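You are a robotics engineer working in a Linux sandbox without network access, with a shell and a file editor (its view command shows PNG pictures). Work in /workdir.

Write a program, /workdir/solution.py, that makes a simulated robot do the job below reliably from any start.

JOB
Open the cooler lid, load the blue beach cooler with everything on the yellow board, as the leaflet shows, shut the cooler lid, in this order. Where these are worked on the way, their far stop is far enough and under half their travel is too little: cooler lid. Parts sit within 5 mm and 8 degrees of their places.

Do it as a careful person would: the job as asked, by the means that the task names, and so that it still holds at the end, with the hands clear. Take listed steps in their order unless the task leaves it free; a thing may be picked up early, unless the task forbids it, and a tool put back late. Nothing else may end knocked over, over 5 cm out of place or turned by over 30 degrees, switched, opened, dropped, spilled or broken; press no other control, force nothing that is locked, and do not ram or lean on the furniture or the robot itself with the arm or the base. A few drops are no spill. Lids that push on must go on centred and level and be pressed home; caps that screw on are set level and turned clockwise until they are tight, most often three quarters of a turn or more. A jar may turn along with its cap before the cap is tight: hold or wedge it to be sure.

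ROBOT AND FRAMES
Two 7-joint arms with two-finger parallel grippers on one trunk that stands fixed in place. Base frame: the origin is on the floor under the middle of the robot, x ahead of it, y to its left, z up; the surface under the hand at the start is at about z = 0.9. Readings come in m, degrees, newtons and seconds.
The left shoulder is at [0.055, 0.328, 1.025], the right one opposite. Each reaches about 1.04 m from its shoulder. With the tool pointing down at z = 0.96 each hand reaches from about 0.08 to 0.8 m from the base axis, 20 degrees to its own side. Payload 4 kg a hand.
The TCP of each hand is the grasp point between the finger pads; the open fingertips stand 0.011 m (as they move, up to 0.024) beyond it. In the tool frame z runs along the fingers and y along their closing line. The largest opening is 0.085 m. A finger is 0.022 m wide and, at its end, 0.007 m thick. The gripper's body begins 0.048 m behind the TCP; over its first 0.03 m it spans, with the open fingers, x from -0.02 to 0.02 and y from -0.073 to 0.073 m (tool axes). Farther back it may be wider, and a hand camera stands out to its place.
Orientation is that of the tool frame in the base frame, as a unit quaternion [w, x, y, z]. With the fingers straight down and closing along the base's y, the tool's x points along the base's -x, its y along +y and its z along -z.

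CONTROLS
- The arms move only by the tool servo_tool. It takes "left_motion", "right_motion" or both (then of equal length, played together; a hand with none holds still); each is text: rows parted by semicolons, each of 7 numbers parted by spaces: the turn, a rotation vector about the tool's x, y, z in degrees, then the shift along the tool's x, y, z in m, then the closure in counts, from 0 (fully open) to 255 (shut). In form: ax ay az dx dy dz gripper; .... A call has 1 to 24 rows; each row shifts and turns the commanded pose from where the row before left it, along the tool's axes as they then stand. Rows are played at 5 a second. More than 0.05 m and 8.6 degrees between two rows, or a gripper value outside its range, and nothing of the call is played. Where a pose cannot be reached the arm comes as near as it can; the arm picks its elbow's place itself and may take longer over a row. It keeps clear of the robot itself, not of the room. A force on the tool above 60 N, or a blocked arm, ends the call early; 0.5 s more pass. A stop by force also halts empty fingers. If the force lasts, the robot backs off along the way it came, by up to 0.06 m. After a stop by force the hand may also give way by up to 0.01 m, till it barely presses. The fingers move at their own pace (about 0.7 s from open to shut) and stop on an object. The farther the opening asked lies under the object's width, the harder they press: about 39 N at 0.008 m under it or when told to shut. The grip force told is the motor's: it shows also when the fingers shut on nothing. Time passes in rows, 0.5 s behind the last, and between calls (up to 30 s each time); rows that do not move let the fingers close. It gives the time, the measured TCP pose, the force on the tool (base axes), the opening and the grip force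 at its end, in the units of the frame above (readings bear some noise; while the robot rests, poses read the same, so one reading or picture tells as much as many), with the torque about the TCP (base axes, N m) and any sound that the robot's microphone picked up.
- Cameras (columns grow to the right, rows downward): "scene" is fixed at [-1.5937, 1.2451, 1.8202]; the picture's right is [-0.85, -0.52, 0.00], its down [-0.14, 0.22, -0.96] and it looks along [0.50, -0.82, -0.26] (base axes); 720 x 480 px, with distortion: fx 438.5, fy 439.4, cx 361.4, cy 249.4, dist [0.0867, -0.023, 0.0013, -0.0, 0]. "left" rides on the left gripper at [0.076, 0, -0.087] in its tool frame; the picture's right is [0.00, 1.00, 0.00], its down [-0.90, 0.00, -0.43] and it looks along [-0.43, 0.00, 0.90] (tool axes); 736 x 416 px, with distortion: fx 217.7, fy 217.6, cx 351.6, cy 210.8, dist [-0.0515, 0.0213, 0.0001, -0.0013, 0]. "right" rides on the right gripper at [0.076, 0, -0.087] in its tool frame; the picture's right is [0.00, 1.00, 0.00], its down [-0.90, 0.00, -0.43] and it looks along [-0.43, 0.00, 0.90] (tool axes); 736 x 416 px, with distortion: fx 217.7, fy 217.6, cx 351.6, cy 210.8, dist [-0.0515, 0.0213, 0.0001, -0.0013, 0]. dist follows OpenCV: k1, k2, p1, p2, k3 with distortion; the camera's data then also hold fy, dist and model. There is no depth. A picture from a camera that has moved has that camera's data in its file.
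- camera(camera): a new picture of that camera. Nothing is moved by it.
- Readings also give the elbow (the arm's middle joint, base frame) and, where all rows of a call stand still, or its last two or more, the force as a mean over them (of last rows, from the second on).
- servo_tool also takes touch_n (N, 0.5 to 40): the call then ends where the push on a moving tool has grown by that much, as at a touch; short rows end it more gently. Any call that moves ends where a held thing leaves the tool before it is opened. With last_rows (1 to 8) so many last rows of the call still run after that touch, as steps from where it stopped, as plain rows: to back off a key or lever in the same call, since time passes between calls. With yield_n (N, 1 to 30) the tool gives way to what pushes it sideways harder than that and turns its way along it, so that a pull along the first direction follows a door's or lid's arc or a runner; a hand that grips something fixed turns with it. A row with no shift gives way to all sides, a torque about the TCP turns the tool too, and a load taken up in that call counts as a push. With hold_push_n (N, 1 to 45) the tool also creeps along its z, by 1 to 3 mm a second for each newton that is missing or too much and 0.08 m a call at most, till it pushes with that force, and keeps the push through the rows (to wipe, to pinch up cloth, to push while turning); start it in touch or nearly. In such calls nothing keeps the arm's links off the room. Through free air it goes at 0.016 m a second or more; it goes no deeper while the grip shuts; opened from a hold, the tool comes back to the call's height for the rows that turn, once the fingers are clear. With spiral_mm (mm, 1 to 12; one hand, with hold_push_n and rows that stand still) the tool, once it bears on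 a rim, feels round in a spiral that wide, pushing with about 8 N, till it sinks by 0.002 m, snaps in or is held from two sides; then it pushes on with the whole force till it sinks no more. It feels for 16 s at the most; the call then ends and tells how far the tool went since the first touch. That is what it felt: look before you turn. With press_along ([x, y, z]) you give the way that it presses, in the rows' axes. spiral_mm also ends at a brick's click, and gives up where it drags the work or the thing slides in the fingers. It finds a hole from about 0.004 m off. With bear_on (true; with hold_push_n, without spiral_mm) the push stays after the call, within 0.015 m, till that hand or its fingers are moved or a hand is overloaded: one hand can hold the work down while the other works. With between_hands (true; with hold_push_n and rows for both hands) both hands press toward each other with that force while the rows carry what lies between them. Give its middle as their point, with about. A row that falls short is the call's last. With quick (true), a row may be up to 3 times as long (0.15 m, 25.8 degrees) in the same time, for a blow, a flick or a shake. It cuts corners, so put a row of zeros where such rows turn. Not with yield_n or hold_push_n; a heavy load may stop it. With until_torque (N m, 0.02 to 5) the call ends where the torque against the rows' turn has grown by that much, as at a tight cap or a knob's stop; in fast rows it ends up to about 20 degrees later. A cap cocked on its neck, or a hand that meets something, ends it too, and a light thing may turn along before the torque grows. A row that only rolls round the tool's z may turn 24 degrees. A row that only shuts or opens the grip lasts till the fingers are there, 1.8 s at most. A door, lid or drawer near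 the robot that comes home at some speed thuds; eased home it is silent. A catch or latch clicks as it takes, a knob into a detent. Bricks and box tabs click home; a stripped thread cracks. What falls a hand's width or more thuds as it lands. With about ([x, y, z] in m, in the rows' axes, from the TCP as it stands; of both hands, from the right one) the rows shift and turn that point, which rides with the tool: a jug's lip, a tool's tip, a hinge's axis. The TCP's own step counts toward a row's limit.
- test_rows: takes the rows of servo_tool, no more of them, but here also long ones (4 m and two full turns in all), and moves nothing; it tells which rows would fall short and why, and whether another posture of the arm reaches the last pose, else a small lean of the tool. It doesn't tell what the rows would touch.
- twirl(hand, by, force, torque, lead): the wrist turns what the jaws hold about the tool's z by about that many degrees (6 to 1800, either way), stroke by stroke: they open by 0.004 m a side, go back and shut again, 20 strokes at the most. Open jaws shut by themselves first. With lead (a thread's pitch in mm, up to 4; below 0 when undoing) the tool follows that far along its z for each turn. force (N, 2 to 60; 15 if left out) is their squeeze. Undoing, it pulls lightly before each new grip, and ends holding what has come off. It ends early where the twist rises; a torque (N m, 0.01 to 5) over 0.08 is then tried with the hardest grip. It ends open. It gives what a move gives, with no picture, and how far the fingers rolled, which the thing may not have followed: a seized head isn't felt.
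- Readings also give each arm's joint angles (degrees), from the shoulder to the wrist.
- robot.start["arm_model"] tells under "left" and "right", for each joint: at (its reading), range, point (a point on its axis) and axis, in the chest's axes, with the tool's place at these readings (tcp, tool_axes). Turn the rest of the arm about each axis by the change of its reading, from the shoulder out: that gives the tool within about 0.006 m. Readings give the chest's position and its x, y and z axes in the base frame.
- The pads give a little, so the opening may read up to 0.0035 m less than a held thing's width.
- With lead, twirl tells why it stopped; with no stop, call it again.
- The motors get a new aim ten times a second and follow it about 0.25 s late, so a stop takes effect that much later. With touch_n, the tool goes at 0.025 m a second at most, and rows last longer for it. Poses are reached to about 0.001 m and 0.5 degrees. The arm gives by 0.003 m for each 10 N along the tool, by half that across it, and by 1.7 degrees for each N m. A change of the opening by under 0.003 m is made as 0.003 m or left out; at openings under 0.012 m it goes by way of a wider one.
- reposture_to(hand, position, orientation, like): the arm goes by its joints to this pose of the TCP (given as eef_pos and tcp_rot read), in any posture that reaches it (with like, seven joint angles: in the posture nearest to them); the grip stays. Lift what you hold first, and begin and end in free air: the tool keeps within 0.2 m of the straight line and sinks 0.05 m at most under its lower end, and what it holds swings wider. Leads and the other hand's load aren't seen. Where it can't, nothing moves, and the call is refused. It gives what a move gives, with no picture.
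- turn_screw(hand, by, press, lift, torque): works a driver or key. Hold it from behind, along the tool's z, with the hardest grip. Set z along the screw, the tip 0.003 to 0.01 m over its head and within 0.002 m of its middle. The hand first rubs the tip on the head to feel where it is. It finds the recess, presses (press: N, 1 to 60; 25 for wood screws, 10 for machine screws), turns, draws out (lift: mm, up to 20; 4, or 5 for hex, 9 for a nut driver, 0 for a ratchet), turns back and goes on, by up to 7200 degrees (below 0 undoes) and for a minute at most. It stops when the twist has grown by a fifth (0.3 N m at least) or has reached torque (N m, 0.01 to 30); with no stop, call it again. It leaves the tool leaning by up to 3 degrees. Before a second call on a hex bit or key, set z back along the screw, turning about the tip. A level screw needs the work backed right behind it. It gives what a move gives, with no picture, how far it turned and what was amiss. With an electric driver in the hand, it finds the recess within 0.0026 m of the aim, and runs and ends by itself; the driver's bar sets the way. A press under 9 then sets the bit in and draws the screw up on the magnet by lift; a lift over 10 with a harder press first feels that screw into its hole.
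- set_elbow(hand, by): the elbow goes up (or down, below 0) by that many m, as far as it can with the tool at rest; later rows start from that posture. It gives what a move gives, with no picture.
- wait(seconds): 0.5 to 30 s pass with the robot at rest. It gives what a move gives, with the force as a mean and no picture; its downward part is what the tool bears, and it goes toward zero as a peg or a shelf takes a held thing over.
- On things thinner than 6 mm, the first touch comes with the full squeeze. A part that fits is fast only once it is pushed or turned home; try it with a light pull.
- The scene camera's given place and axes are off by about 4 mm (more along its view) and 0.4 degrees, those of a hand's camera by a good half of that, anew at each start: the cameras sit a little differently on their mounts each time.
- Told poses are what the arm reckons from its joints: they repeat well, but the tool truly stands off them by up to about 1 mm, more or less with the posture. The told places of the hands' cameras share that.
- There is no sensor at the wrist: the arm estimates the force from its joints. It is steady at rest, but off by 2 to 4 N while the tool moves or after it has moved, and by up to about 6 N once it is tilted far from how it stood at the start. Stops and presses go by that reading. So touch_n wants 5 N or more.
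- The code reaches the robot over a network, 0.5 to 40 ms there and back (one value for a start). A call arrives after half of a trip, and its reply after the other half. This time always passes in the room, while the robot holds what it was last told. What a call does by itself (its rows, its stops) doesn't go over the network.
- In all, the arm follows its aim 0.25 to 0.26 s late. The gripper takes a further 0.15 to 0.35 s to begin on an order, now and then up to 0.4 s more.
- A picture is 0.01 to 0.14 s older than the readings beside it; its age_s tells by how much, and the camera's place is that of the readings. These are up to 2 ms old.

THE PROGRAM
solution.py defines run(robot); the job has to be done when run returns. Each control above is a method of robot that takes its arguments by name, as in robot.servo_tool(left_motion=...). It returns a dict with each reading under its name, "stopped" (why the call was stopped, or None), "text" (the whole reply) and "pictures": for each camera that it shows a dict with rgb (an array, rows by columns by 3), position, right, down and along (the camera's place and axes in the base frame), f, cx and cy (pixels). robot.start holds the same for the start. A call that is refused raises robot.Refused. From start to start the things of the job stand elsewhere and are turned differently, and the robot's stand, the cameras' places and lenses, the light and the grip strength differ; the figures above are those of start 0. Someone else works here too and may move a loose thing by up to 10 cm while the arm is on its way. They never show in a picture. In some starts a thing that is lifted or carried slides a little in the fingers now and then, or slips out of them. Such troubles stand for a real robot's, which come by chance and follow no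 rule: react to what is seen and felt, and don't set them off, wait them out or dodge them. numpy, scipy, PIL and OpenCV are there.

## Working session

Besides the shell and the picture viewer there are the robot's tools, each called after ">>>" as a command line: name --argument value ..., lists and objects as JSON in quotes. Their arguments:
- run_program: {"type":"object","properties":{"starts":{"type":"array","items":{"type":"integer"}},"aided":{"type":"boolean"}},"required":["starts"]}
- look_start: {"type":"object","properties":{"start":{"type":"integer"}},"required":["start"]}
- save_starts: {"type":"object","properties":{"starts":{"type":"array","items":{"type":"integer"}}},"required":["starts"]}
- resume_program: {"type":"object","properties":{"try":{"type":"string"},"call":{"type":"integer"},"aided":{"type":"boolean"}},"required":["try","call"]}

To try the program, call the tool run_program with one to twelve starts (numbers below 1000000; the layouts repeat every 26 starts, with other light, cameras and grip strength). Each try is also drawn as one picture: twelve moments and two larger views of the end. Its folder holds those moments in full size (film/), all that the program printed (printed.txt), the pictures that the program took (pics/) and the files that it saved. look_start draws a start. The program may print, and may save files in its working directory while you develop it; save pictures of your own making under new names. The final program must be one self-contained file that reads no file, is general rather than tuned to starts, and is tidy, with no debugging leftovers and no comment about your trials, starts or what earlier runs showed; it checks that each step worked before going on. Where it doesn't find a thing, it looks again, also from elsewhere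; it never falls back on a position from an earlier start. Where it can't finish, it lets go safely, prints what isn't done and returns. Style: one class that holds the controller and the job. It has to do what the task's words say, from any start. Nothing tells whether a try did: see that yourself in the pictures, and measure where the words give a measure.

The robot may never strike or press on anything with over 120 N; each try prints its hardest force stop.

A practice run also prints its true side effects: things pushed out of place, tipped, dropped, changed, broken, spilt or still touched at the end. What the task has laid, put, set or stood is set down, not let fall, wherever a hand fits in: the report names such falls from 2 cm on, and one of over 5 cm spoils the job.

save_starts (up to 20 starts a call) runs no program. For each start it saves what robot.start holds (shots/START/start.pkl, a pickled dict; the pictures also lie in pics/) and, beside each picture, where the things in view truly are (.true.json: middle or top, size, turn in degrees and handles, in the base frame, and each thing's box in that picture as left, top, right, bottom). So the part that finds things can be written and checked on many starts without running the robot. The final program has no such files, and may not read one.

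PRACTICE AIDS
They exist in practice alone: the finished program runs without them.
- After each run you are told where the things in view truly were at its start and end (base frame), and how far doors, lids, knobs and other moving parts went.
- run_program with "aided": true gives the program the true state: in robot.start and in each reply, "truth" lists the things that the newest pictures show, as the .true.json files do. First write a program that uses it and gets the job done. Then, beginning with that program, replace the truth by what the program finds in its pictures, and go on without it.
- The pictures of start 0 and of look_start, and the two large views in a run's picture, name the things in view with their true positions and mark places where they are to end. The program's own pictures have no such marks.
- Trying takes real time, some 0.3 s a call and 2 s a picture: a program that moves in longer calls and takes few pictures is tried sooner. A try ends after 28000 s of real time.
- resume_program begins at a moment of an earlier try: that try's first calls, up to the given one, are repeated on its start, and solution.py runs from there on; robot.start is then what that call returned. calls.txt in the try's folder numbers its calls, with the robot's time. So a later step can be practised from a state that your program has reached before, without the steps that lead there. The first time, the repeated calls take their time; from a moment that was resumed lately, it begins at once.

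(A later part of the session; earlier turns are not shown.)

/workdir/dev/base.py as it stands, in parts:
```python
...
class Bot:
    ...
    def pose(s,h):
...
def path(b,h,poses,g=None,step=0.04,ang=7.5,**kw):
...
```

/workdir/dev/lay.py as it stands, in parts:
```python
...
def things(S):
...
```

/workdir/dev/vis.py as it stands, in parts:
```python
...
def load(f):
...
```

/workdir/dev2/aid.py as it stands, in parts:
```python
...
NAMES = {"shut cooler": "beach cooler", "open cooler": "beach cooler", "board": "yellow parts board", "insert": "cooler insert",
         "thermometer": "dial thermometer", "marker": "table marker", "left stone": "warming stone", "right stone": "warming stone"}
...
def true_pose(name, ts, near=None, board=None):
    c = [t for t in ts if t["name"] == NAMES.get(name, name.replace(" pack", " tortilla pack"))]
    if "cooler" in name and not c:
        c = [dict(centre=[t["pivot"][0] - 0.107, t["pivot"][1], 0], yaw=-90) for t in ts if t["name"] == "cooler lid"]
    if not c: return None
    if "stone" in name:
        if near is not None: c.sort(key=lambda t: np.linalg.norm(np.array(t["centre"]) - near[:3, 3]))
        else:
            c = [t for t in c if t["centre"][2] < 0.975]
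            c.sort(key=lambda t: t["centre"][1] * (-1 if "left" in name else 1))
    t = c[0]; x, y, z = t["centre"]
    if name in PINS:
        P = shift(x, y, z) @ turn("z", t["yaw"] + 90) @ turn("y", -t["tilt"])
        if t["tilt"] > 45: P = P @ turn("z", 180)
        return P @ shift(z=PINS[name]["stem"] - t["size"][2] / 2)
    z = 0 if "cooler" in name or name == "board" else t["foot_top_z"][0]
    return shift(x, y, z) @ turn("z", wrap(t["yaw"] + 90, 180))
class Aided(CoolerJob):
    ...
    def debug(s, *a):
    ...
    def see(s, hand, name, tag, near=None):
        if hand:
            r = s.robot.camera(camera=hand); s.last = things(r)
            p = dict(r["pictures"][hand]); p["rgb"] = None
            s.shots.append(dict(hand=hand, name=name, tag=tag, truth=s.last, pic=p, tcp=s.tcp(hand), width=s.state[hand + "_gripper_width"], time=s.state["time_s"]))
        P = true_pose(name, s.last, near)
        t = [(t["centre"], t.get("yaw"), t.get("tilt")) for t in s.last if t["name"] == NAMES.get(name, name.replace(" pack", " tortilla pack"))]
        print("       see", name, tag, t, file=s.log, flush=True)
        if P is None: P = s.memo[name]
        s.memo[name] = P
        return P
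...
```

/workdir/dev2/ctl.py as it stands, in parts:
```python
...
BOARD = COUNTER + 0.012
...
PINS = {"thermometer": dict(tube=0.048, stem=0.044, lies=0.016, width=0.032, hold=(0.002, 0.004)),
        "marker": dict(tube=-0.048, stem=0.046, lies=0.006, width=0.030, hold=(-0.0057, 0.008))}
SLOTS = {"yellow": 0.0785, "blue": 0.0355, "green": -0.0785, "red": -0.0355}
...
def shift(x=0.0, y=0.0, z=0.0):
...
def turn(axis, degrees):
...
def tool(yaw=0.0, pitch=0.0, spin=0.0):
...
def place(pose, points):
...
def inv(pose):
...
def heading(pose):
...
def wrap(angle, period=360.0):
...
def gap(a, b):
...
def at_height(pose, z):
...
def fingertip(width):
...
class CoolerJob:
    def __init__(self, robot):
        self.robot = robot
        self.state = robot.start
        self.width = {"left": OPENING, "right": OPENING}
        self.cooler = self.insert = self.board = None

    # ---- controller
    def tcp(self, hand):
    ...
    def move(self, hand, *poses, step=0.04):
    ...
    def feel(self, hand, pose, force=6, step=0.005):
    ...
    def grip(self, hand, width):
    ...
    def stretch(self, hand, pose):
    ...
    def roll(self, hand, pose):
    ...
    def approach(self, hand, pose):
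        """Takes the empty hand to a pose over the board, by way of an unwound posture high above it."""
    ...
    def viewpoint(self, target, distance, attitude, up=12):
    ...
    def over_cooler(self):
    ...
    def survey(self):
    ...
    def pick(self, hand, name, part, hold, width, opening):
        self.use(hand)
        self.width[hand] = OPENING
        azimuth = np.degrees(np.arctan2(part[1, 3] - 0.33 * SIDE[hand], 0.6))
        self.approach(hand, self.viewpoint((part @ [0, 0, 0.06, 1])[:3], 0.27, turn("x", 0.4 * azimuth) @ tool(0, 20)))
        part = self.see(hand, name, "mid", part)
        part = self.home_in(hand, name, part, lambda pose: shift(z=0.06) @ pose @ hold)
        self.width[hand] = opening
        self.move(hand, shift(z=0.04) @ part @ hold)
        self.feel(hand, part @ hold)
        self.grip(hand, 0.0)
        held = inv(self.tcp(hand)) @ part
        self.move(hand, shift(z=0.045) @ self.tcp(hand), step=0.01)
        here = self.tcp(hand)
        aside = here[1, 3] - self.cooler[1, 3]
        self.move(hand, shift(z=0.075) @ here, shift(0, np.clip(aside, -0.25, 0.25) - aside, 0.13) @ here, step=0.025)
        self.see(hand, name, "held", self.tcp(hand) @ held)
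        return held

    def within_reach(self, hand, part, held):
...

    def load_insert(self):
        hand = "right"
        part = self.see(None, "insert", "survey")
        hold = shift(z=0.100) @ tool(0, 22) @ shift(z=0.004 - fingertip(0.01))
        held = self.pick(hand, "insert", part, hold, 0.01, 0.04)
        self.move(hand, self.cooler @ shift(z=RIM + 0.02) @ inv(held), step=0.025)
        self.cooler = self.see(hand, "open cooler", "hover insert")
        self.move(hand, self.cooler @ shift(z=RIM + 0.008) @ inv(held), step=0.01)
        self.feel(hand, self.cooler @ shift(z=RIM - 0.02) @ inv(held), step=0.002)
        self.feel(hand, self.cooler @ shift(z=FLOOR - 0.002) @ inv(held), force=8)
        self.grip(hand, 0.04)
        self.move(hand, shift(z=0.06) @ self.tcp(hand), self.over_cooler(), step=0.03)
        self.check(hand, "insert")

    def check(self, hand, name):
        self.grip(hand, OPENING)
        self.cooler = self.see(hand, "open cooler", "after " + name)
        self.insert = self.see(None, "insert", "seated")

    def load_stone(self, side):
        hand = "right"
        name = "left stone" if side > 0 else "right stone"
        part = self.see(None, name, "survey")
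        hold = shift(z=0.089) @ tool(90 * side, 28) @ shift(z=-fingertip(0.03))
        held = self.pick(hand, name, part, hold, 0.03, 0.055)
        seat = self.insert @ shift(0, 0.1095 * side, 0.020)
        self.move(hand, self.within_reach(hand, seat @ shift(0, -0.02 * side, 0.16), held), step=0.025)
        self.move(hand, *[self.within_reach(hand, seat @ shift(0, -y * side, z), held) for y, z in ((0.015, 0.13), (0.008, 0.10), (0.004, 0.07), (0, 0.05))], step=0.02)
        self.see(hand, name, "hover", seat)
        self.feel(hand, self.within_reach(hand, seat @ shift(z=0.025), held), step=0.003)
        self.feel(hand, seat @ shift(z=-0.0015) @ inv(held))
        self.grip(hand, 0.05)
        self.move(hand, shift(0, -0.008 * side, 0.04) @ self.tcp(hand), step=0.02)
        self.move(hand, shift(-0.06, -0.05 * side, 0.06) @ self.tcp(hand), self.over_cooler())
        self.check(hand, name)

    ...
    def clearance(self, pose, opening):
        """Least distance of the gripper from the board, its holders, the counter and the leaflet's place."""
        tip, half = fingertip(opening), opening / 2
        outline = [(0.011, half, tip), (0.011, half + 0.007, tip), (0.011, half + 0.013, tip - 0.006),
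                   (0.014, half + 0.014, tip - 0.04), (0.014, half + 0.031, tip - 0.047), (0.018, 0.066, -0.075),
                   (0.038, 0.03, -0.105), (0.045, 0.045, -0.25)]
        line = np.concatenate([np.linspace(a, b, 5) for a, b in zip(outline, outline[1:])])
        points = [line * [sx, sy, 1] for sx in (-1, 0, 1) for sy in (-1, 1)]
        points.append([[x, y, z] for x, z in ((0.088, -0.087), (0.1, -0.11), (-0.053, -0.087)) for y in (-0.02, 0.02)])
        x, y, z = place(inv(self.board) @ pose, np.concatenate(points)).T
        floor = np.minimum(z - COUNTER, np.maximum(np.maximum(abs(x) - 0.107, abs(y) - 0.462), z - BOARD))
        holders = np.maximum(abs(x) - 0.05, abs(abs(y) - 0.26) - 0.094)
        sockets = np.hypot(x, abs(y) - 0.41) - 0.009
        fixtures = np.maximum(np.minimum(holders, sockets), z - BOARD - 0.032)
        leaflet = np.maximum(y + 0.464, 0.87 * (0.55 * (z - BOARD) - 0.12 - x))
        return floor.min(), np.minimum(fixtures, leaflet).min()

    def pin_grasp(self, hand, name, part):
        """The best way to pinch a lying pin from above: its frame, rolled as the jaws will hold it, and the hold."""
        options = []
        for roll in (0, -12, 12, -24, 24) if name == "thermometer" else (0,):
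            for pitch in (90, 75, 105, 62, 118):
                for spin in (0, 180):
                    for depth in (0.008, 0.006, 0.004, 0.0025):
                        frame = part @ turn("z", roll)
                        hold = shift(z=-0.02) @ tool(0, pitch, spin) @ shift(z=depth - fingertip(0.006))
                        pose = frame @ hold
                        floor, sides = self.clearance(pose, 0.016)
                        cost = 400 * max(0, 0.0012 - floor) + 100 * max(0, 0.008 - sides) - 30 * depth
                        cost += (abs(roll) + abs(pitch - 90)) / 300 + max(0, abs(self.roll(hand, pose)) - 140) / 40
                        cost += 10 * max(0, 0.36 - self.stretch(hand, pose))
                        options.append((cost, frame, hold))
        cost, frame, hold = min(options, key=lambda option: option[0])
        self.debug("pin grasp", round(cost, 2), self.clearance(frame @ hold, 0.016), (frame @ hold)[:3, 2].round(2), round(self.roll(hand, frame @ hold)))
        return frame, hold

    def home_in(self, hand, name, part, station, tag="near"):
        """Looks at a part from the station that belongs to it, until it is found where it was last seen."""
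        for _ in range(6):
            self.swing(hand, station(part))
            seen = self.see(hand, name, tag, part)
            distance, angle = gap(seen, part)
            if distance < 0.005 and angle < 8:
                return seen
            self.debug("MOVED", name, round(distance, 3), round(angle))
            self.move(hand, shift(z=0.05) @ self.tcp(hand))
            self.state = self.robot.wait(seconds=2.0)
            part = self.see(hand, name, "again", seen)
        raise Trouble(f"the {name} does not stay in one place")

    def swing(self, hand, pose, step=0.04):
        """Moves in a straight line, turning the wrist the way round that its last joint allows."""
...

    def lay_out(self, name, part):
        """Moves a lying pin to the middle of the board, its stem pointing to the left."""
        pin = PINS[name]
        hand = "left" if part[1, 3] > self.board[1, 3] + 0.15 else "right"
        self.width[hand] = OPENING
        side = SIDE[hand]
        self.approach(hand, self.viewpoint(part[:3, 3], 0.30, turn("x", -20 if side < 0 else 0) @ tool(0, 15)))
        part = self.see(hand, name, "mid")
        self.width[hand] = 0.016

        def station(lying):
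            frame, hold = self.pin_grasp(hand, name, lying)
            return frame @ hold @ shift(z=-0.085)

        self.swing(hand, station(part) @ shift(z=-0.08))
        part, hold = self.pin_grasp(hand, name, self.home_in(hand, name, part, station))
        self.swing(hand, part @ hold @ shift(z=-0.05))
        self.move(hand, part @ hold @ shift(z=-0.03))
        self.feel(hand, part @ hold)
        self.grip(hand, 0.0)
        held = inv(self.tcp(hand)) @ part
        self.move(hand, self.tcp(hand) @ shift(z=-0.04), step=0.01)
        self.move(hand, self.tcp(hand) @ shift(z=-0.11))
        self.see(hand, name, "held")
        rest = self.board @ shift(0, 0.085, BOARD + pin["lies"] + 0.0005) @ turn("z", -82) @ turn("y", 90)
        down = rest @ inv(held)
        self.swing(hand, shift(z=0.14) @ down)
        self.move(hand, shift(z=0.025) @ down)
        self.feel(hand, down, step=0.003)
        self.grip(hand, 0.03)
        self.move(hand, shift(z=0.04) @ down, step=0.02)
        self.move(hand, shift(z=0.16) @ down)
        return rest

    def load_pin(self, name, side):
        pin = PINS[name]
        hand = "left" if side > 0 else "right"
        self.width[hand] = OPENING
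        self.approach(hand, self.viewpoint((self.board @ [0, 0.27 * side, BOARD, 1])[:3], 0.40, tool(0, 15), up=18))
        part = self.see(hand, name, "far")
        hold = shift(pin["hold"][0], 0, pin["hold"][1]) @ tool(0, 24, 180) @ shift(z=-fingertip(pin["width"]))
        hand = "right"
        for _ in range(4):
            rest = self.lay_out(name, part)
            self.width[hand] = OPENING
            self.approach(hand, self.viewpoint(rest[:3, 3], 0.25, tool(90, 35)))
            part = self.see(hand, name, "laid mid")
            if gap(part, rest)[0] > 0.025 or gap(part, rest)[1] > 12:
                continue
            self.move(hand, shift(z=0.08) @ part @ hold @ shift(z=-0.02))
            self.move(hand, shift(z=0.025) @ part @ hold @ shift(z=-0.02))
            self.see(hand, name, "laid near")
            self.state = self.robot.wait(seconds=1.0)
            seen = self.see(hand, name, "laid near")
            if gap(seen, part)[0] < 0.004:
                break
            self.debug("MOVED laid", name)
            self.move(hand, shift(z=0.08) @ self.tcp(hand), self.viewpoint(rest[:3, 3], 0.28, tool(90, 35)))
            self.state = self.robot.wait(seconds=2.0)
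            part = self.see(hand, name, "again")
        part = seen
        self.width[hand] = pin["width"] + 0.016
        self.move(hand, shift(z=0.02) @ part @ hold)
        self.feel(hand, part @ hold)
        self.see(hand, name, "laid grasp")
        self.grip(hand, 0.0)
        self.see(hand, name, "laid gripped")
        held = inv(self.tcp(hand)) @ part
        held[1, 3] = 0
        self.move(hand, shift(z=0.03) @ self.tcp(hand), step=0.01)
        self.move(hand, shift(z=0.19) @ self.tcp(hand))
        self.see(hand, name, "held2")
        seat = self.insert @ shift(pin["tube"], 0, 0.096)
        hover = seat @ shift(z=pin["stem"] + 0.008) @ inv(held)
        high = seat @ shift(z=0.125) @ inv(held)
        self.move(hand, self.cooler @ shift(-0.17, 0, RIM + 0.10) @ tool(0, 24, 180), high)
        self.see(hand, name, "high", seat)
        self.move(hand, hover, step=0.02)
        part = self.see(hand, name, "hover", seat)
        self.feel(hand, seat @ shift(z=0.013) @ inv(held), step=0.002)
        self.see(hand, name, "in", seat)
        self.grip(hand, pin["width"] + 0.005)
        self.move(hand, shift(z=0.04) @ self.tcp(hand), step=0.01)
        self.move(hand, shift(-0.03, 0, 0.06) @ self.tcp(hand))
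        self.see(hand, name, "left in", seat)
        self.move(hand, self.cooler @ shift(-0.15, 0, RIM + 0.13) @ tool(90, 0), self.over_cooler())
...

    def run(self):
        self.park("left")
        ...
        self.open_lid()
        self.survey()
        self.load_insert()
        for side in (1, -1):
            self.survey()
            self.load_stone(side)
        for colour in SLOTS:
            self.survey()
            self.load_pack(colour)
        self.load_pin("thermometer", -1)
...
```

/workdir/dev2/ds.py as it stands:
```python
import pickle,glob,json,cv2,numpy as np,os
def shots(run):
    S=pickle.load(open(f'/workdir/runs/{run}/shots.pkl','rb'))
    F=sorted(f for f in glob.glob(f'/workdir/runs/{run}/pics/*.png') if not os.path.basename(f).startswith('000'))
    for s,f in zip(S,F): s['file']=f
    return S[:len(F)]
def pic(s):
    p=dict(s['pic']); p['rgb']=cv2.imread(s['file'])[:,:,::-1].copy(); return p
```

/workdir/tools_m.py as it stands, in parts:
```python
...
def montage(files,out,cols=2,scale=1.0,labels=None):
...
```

View /workdir/v/a.png

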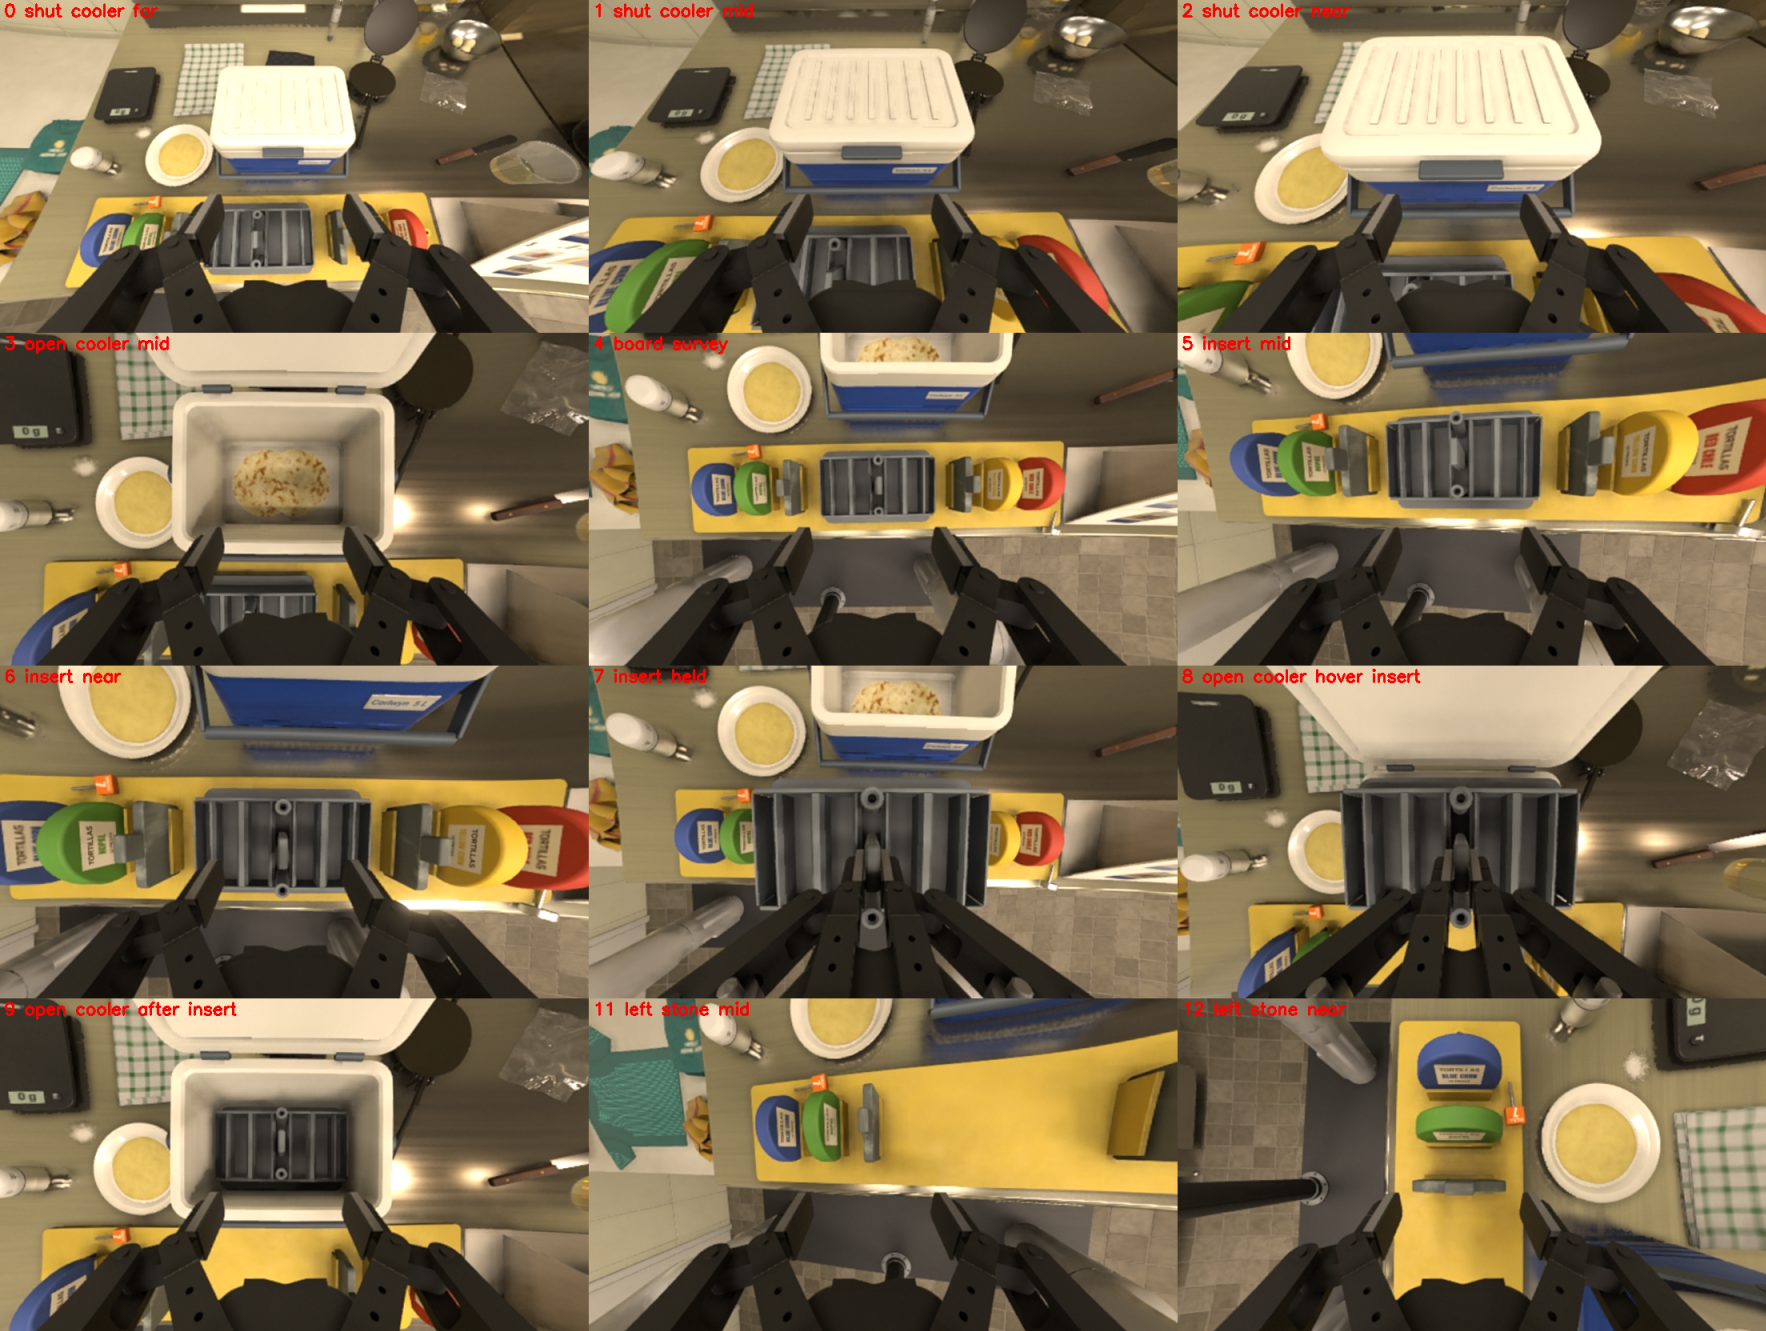

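```bash
cd /workdir; python3 -c "
import sys; sys.path.insert(0,'dev2')
from ds import *
from tools_m import montage
S=shots('013_start14')
idx=[13,14,21,23,24,25,26,45,46,47,48,49,57,59,61,62,64,67,79,82,84]
montage([S[i]['file'] for i in idx],'v/a.png',3,0.8,[f'{i} '+S[i]['name']+' '+S[i]['tag'] for i in idx])
"
```

```text
(no output)
```

View /workdir/v/a.png

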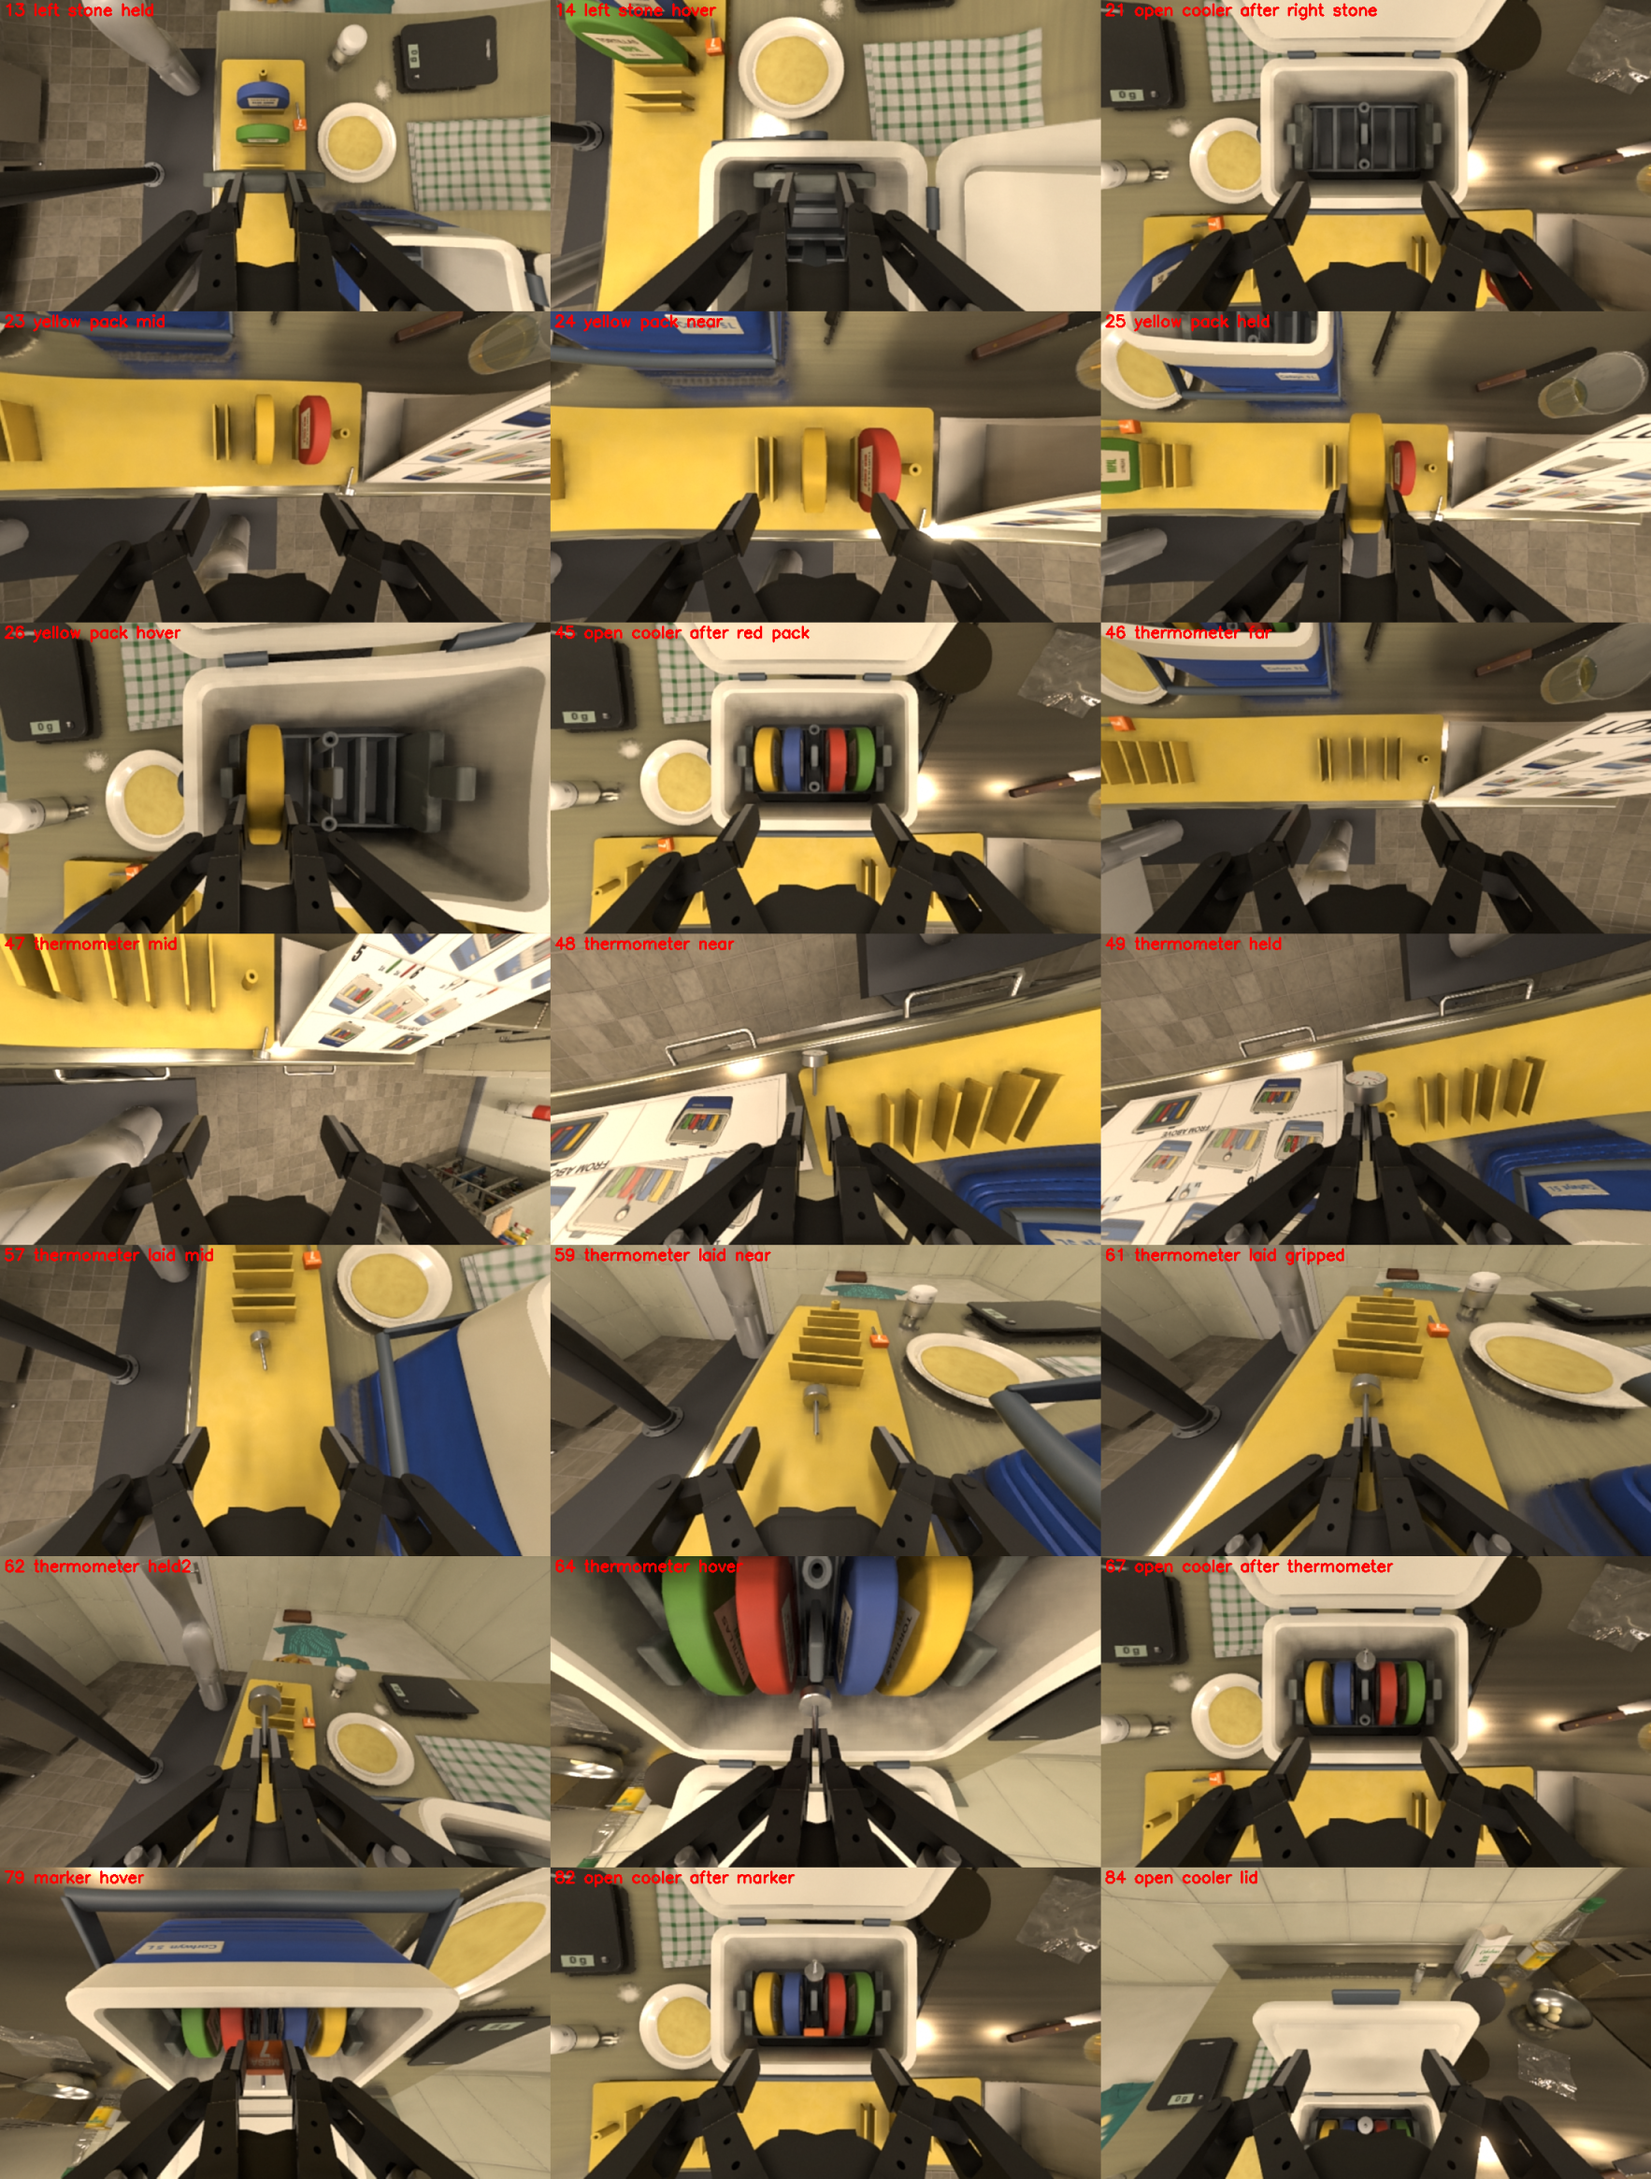

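```bash
cd /workdir; python3 -c "
import sys; sys.path.insert(0,'dev')
from lay import *
for S in range(26):
    T=things(S)
    b=T.get('yellow parts board'); t=T.get('dial thermometer'); c=T.get('beach cooler',T.get('cooler lid'))['centre']
    if not b or not t: print(S,'--',bool(b),bool(t)); continue
    by=np.radians((b['yaw']+90+90)%180-90); R=np.array([[np.cos(by),np.sin(by)],[-np.sin(by),np.cos(by)]])
    h=np.radians(t['yaw']+90); d=np.array([np.cos(h),np.sin(h)])
    head=np.array(t['centre'][:2])-d*0.022
    p=R@(head-b['centre'][:2]); dd=R@d; roll=np.array([-dd[1],dd[0]])
    dist=min((0.105-abs(p[0]))/max(abs(roll[0]),1e-3),(0.46-abs(p[1]))/max(abs(roll[1]),1e-3))
    print(S,'head',(p*1000).round(),'world',head.round(3),'stem %4d'%np.degrees(np.arctan2(dd[1],dd[0])),'tilt',t['tilt'],'z',t['centre'][2],'rolldist %d'%(dist*1000),'board',b['centre'][:2])
"; cat shots/3/pics/000_right.true.json | python3 -c "
import json,sys
d=json.load(sys.stdin)
print(d.keys())
for t in d['things']: print(t['name'],t.get('centre'),t.get('size'))
"
```

```text
0 head [-102. -432.] world [ 0.238 -0.622] stem   26 tilt 90 z 0.928 rolldist 7 board [0.34, -0.19]
1 head [  69. -387.] world [ 0.406 -0.505] stem  -26 tilt 90 z 0.928 rolldist 80 board [0.337, -0.118]
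2 -- False True
3 head [-102. -247.] world [ 0.335 -0.42 ] stem  -62 tilt 90 z 0.928 rolldist 3 board [0.437, -0.173]
4 head [  86. -306.] world [ 0.465 -0.444] stem  -85 tilt 90 z 0.928 rolldist 18 board [0.379, -0.138]
5 -- False True
6 head [-101. -359.] world [ 0.239 -0.499] stem   68 tilt 90 z 0.928 rolldist 4 board [0.34, -0.14]
7 -- False True
8 head [ -30. -448.] world [ 0.361 -0.592] stem   28 tilt 90 z 0.928 rolldist 14 board [0.383, -0.144]
9 -- True False
10 head [  27. -422.] world [ 0.368 -0.569] stem   28 tilt 90 z 0.928 rolldist 42 board [0.341, -0.147]
11 -- False True
12 head [  83. -351.] world [ 0.478 -0.425] stem   84 tilt 90 z 0.928 rolldist 22 board [0.389, -0.075]
13 -- False True
14 head [-119. -433.] world [ 0.221 -0.586] stem  -12 tilt 90 z 0.916 rolldist -68 board [0.333, -0.151]
15 head [  -9. -377.] world [ 0.334 -0.53 ] stem -174 tilt 90 z 0.928 rolldist 83 board [0.343, -0.153]
16 head [  85. -266.] world [ 0.414 -0.419] stem   59 tilt 90 z 0.928 rolldist 23 board [0.329, -0.153]
17 -- False True
18 -- False True
19 head [  60. -421.] world [ 0.422 -0.536] stem -155 tilt 90 z 0.928 rolldist 42 board [0.354, -0.116]
20 head [  57. -433.] world [ 0.485 -0.62 ] stem -175 tilt 90 z 0.928 rolldist 27 board [0.428, -0.187]
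21 head [ -64. -392.] world [ 0.338 -0.504] stem -131 tilt 90 z 0.928 rolldist 54 board [0.388, -0.11]
22 -- False True
23 head [ -25. -414.] world [ 0.35  -0.443] stem  160 tilt 90 z 0.928 rolldist 48 board [0.382, -0.029]
24 head [ -54. -107.] world [ 0.279 -0.24 ] stem  -23 tilt 90 z 0.928 rolldist 129 board [0.335, -0.134]
25 -- False True
dict_keys(['time_s', 'things'])
cooler lid [0.703, -0.255, 1.078] None
cooler insert [0.437, -0.173, 0.973] [0.245, 0.165, 0.122]
warming stone [0.436, 0.007, 0.965] [0.014, 0.114, 0.106]
warming stone [0.439, -0.353, 0.965] [0.014, 0.114, 0.106]
yellow tortilla pack [0.439, -0.428, 0.965] [0.026, 0.115, 0.106]
blue tortilla pack [0.435, 0.162, 0.965] [0.026, 0.115, 0.106]
red tortilla pack [0.44, -0.508, 0.965] [0.026, 0.115, 0.106]
green tortilla pack [0.436, 0.082, 0.965] [0.026, 0.115, 0.106]
dial thermometer [0.345, -0.439, 0.928] [0.032, 0.032, 0.058]
table marker [0.371, 0.205, 0.918] [0.03, 0.012, 0.072]
cooler handle [0.607, -0.255, 1.0] None
yellow parts board [0.437, -0.173, 0.922] [0.92, 0.21, 0.044]
dial [0.64, 0.29, 0.948] None
kitchen timer [0.64, 0.29, 0.917] [0.062, 0.062, 0.034]
beach cooler [0.705, -0.255, 0.982] [0.288, 0.208, 0.165]
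middle drawer [0.469, -0.368, 0.754] None
```

```bash
cd /workdir; mkdir -p dev3; cp dev2/ctl.py dev2/aid.py dev2/ds.py dev3/; python3 - <<'EOF'
import re
s=open('dev3/ctl.py').read()
def rep(a,b,n=1):
    global s
    assert s.count(a)>=1,a
    s=s.replace(a,b) if n==0 else s.replace(a,b,n)
rep("self.cooler = self.insert = self.board = None","self.cooler = self.insert = self.board = None\n        self.loaded = set()")
# pick: grasp direction, lift
rep('''        part = self.see(hand, name, "mid", part)
        part = self.home_in(hand, name, part, lambda pose: shift(z=0.06) @ pose @ hold)
''','''        part = self.see(hand, name, "mid", part)
        if name == "insert" and abs(wrap(heading(part) - azimuth)) > 90:
            part = part @ turn("z", 180)
        part = self.home_in(hand, name, part, lambda pose: shift(z=0.06) @ pose @ hold)
''')
rep('''        self.move(hand, shift(z=0.045) @ self.tcp(hand), step=0.01)
        here = self.tcp(hand)
''','''        if name == "insert":
            far = max(place(part, [[x, y, 0] for x in (-0.0825, 0.0825) for y in (-0.1225, 0.1225)])[:, 0])
            up = shift(z=0.012) @ self.tcp(hand)
            self.move(hand, up, shift(min(0, self.cooler[0, 3] - 0.16 - far)) @ up, step=0.01)
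        self.move(hand, shift(z=0.045) @ self.tcp(hand), step=0.01)
        here = self.tcp(hand)
''')
rep('''    def load_insert(self):''','''    def eased(self, hand, pose):
        return self.within_reach(hand, shift(*pose[:3, 3]), inv(pose) @ shift(*pose[:3, 3]))

    def load_insert(self):''')
rep('''        self.move(hand, shift(0, -0.008 * side, 0.04) @ self.tcp(hand), step=0.02)
        self.move(hand, shift(-0.06, -0.05 * side, 0.06) @ self.tcp(hand), self.over_cooler())''',
'''        self.move(hand, self.eased(hand, shift(0, -0.008 * side, 0.04) @ self.tcp(hand)), step=0.02)
        self.move(hand, self.eased(hand, shift(-0.06, -0.05 * side, 0.06) @ self.tcp(hand)), self.over_cooler())''')
rep('''        self.insert = self.see(None, "insert", "seated")''','''        self.insert = self.see(None, "insert", "seated", self.cooler)
        self.loaded.add(name)''')
rep('''        return floor.min(), np.minimum(fixtures, leaflet).min()
''','''        if not self.loaded:
            for middle, half, radius in ((0.335, 0.013, 0.0575), (0.255, 0.013, 0.0575), (0.18, 0.012, 0.07)):
                fixtures = np.minimum(fixtures, np.maximum(abs(abs(y) - middle) - half, np.hypot(x, z - BOARD - 0.0485) - radius))
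        return floor.min(), np.minimum(fixtures, leaflet).min()
''')
a=s.index("    def pin_grasp"); b=s.index("    def home_in")
s=s[:a]+'''    def pin_grasp(self, hand, name, part, rest):
        """The best way to pinch a lying pin from above: its frame, rolled as the jaws will hold it, and the hold."""
        def strain(pose):
            floor, sides = self.clearance(pose, 0.016)
            return (400 * max(0, 0.0012 - floor) + 100 * max(0, 0.008 - sides)
                    + max(0, abs(self.roll(hand, pose)) - 140) / 40 + 10 * max(0, 0.36 - self.stretch(hand, pose)))

        options = []
        for pitch in (90, 75, 105, 62, 118):
            for spin in (0, 180):
                for depth in (0.008, 0.006, 0.004, 0.0025):
                    hold = shift(z=-0.02) @ tool(0, pitch, spin) @ shift(z=depth - fingertip(0.006))
                    cost = strain(rest @ hold) - 30 * depth + abs(pitch - 90) / 300
                    for roll in (0, -12, 12, -24, 24, -36, 36) if name == "thermometer" else (0,):
                        frame = part @ turn("z", roll)
                        options.append((cost + strain(frame @ hold) + abs(roll) / 300, frame, hold))
        cost, frame, hold = min(options, key=lambda option: option[0])
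        self.debug("pin grasp", round(cost, 2), np.round(self.clearance(frame @ hold, 0.016), 4), (frame @ hold)[:3, 2].round(2), round(self.roll(hand, frame @ hold)), round(self.roll(hand, rest @ hold)))
        return frame, hold

'''+s[b:]
rep('''    def lay_out(self, name, part):
        """Moves a lying pin to the middle of the board, its stem pointing to the left."""
        pin = PINS[name]
''','''    def lying(self, name, x, y, stem):
        return self.board @ shift(x, y, BOARD + PINS[name]["lies"] + 0.0005) @ turn("z", stem + 180) @ turn("y", 90)

    def secure_thermometer(self):
        name = "thermometer"
        self.approach("right", self.viewpoint((self.board @ [-0.06, -0.3, BOARD, 1])[:3], 0.36, tool(0, 15), up=18))
        part = self.see("right", name, "early")
        x, y, z = place(inv(self.board) @ part, [0, 0, 0.007])
        across = abs((inv(self.board) @ part)[1, 2])
        self.debug("thermometer at", round(x, 3), round(y, 3), round(z, 3), round(across, 2))
        if z > BOARD + 0.011 and x + 0.105 < 0.018 * across:
            self.lay_out(name, part, self.lying(name, -0.082, -0.295, 180))

    def lay_out(self, name, part, rest):
        """Pinches a lying pin by its stem and lays it down again as given."""
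''')
rep('''        part = self.see(hand, name, "mid")
        self.width[hand] = 0.016''','''        part = self.see(hand, name, "mid", part)
        self.width[hand] = 0.016''')
rep("self.pin_grasp(hand, name, lying)","self.pin_grasp(hand, name, lying, rest)")
rep("self.pin_grasp(hand, name, self.home_in(hand, name, part, station))","self.pin_grasp(hand, name, self.home_in(hand, name, part, station), rest)")
rep('''        self.see(hand, name, "held")
        rest = self.board @ shift(0, 0.085, BOARD + pin["lies"] + 0.0005) @ turn("z", -82) @ turn("y", 90)
''','''        self.move(hand, at_height(self.tcp(hand), max(self.tcp(hand)[2, 3], BOARD + 0.15)))
        self.see(hand, name, "held", self.tcp(hand) @ held)
''')
rep('''        self.move(hand, shift(z=0.16) @ down)
        return rest
''','''        self.move(hand, shift(z=0.12) @ down)
        self.see(hand, name, "put down", rest)
        self.move(hand, shift(z=0.16) @ down)
''')
rep('''        for _ in range(4):
            rest = self.lay_out(name, part)
''','''        rest = self.lying(name, 0, 0.085, 98)
        for _ in range(4):
            self.lay_out(name, part, rest)
''')
rep('''part = self.see(hand, name, "laid mid")''','''part = self.see(hand, name, "laid mid", rest)''')
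rep('''            self.see(hand, name, "laid near")
            self.state = self.robot.wait(seconds=1.0)
            seen = self.see(hand, name, "laid near")
''','''            seen = self.see(hand, name, "laid near", part)
            if gap(seen, part)[0] < 0.004:
                self.width[hand] = pin["width"] + 0.016
                self.move(hand, shift(z=0.02) @ seen @ hold)
                self.feel(hand, seen @ hold)
                seen = self.see(hand, name, "laid grasp", seen)
''')
rep('''            part = self.see(hand, name, "again")
        part = seen
        self.width[hand] = pin["width"] + 0.016
        self.move(hand, shift(z=0.02) @ part @ hold)
        self.feel(hand, part @ hold)
        self.see(hand, name, "laid grasp")
        self.grip(hand, 0.0)
        self.see(hand, name, "laid gripped")
''','''            part = self.see(hand, name, "again", seen)
        part = seen
        self.grip(hand, 0.0)
''')
rep('''self.see(hand, name, "held2")''','''self.see(hand, name, "held2", self.tcp(hand) @ held)''')
rep('''self.see(hand, name, "high", seat)''','''self.see(hand, name, "high", self.tcp(hand) @ held)''')
rep('''part = self.see(hand, name, "hover", seat)''','''part = self.see(hand, name, "hover", self.tcp(hand) @ held)''')
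rep('''self.see(hand, name, "in", seat)''','''self.see(hand, name, "in", self.tcp(hand) @ held)''')
rep('''self.see(hand, name, "hover", seat)''','''self.see(hand, name, "hover", self.tcp(hand) @ held)''',0)
rep('''        self.cooler = self.see(hand, "open cooler", "hover insert")
''','''        self.cooler = self.see(hand, "open cooler", "hover insert")
        self.see(None, "insert", "hover", self.tcp(hand) @ held)
''')
rep('''        self.survey()
        self.load_insert()''','''        self.survey()
        self.secure_thermometer()
        self.survey()
        self.load_insert()''')
rep('''        for side in (1, -1):
            self.survey()
''','''        for side in (1, -1):
''')
rep('''        for colour in SLOTS:
            self.survey()
''','''        self.survey()
        for colour in SLOTS:
''')
open('dev3/ctl.py','w').write(s)

s=open('dev3/aid.py').read()
rep('''        if t["tilt"] > 45: P = P @ turn("z", 180)
''','''        if t["tilt"] > 45 and near is not None:
            Q = shift(x, y, z) @ turn("z", t["yaw"] - 90) @ turn("y", -t["tilt"])
            if Q[:3, 2] @ near[:3, 2] > P[:3, 2] @ near[:3, 2]: P = Q
        if t["tilt"] > 45: P = P @ turn("z", 180)
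''')
rep('''    return shift(x, y, z) @ turn("z", wrap(t["yaw"] + 90, 180))''','''    h = heading(near) if near is not None else 0
    return shift(x, y, z) @ turn("z", h + wrap(t["yaw"] + 90 - h, 180))''')
rep('''        P = true_pose(name, s.last, near)
''','''        if near is None and name in PINS: near = s.memo.get(name + "!")
        P = true_pose(name, s.last, near)
        if P is None and "stone" in name and near is None: P = true_pose(name, s.first)
        if P is None and "pack" in name and near is None: P = true_pose(name, s.first)
        if tag == "survey" and hand: s.first = s.last
        if P is not None and name in PINS: s.memo[name + "!"] = P
        if P is not None and near is not None and tag in ("held", "held2", "hover", "high", "in", "put down", "left in"):
            t = min([t for t in s.last if t["name"] == NAMES.get(name, name.replace(" pack", " tortilla pack"))], key=lambda t: np.linalg.norm(np.array(t["centre"]) - near[:3, 3]))
            mid = PINS[name]["stem"] - t["size"][2] / 2 if name in PINS else -t["size"][2] / 2
            e = (np.array(t["centre"]) - place(near, [0, 0, -mid])) * 1000
            tilt = t.get("tilt", 0) - np.degrees(np.arccos(np.clip(near[2, 2], -1, 1)))
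            s.debug("inhand", name, tag, e.round(1), round(tilt))
            if tag != "left in" and (np.linalg.norm(e) > 3 or abs(tilt) > 3): print(round(s.state["time_s"]), "OFF", name, tag, e.round(), round(tilt))
''')
rep('''            c = [t for t in c if t["centre"][2] < 0.975]
''','''            c = [t for t in c if t["centre"][2] < 0.975 and abs(t["centre"][2] - 0.965) < 0.003]
            if len(c) < 2: return None
''')
open('dev3/aid.py','w').write(s)
EOF
cat dev3/ctl.py dev3/aid.py > solution.py; python3 -c "import solution"
```

```text
(no output)
```

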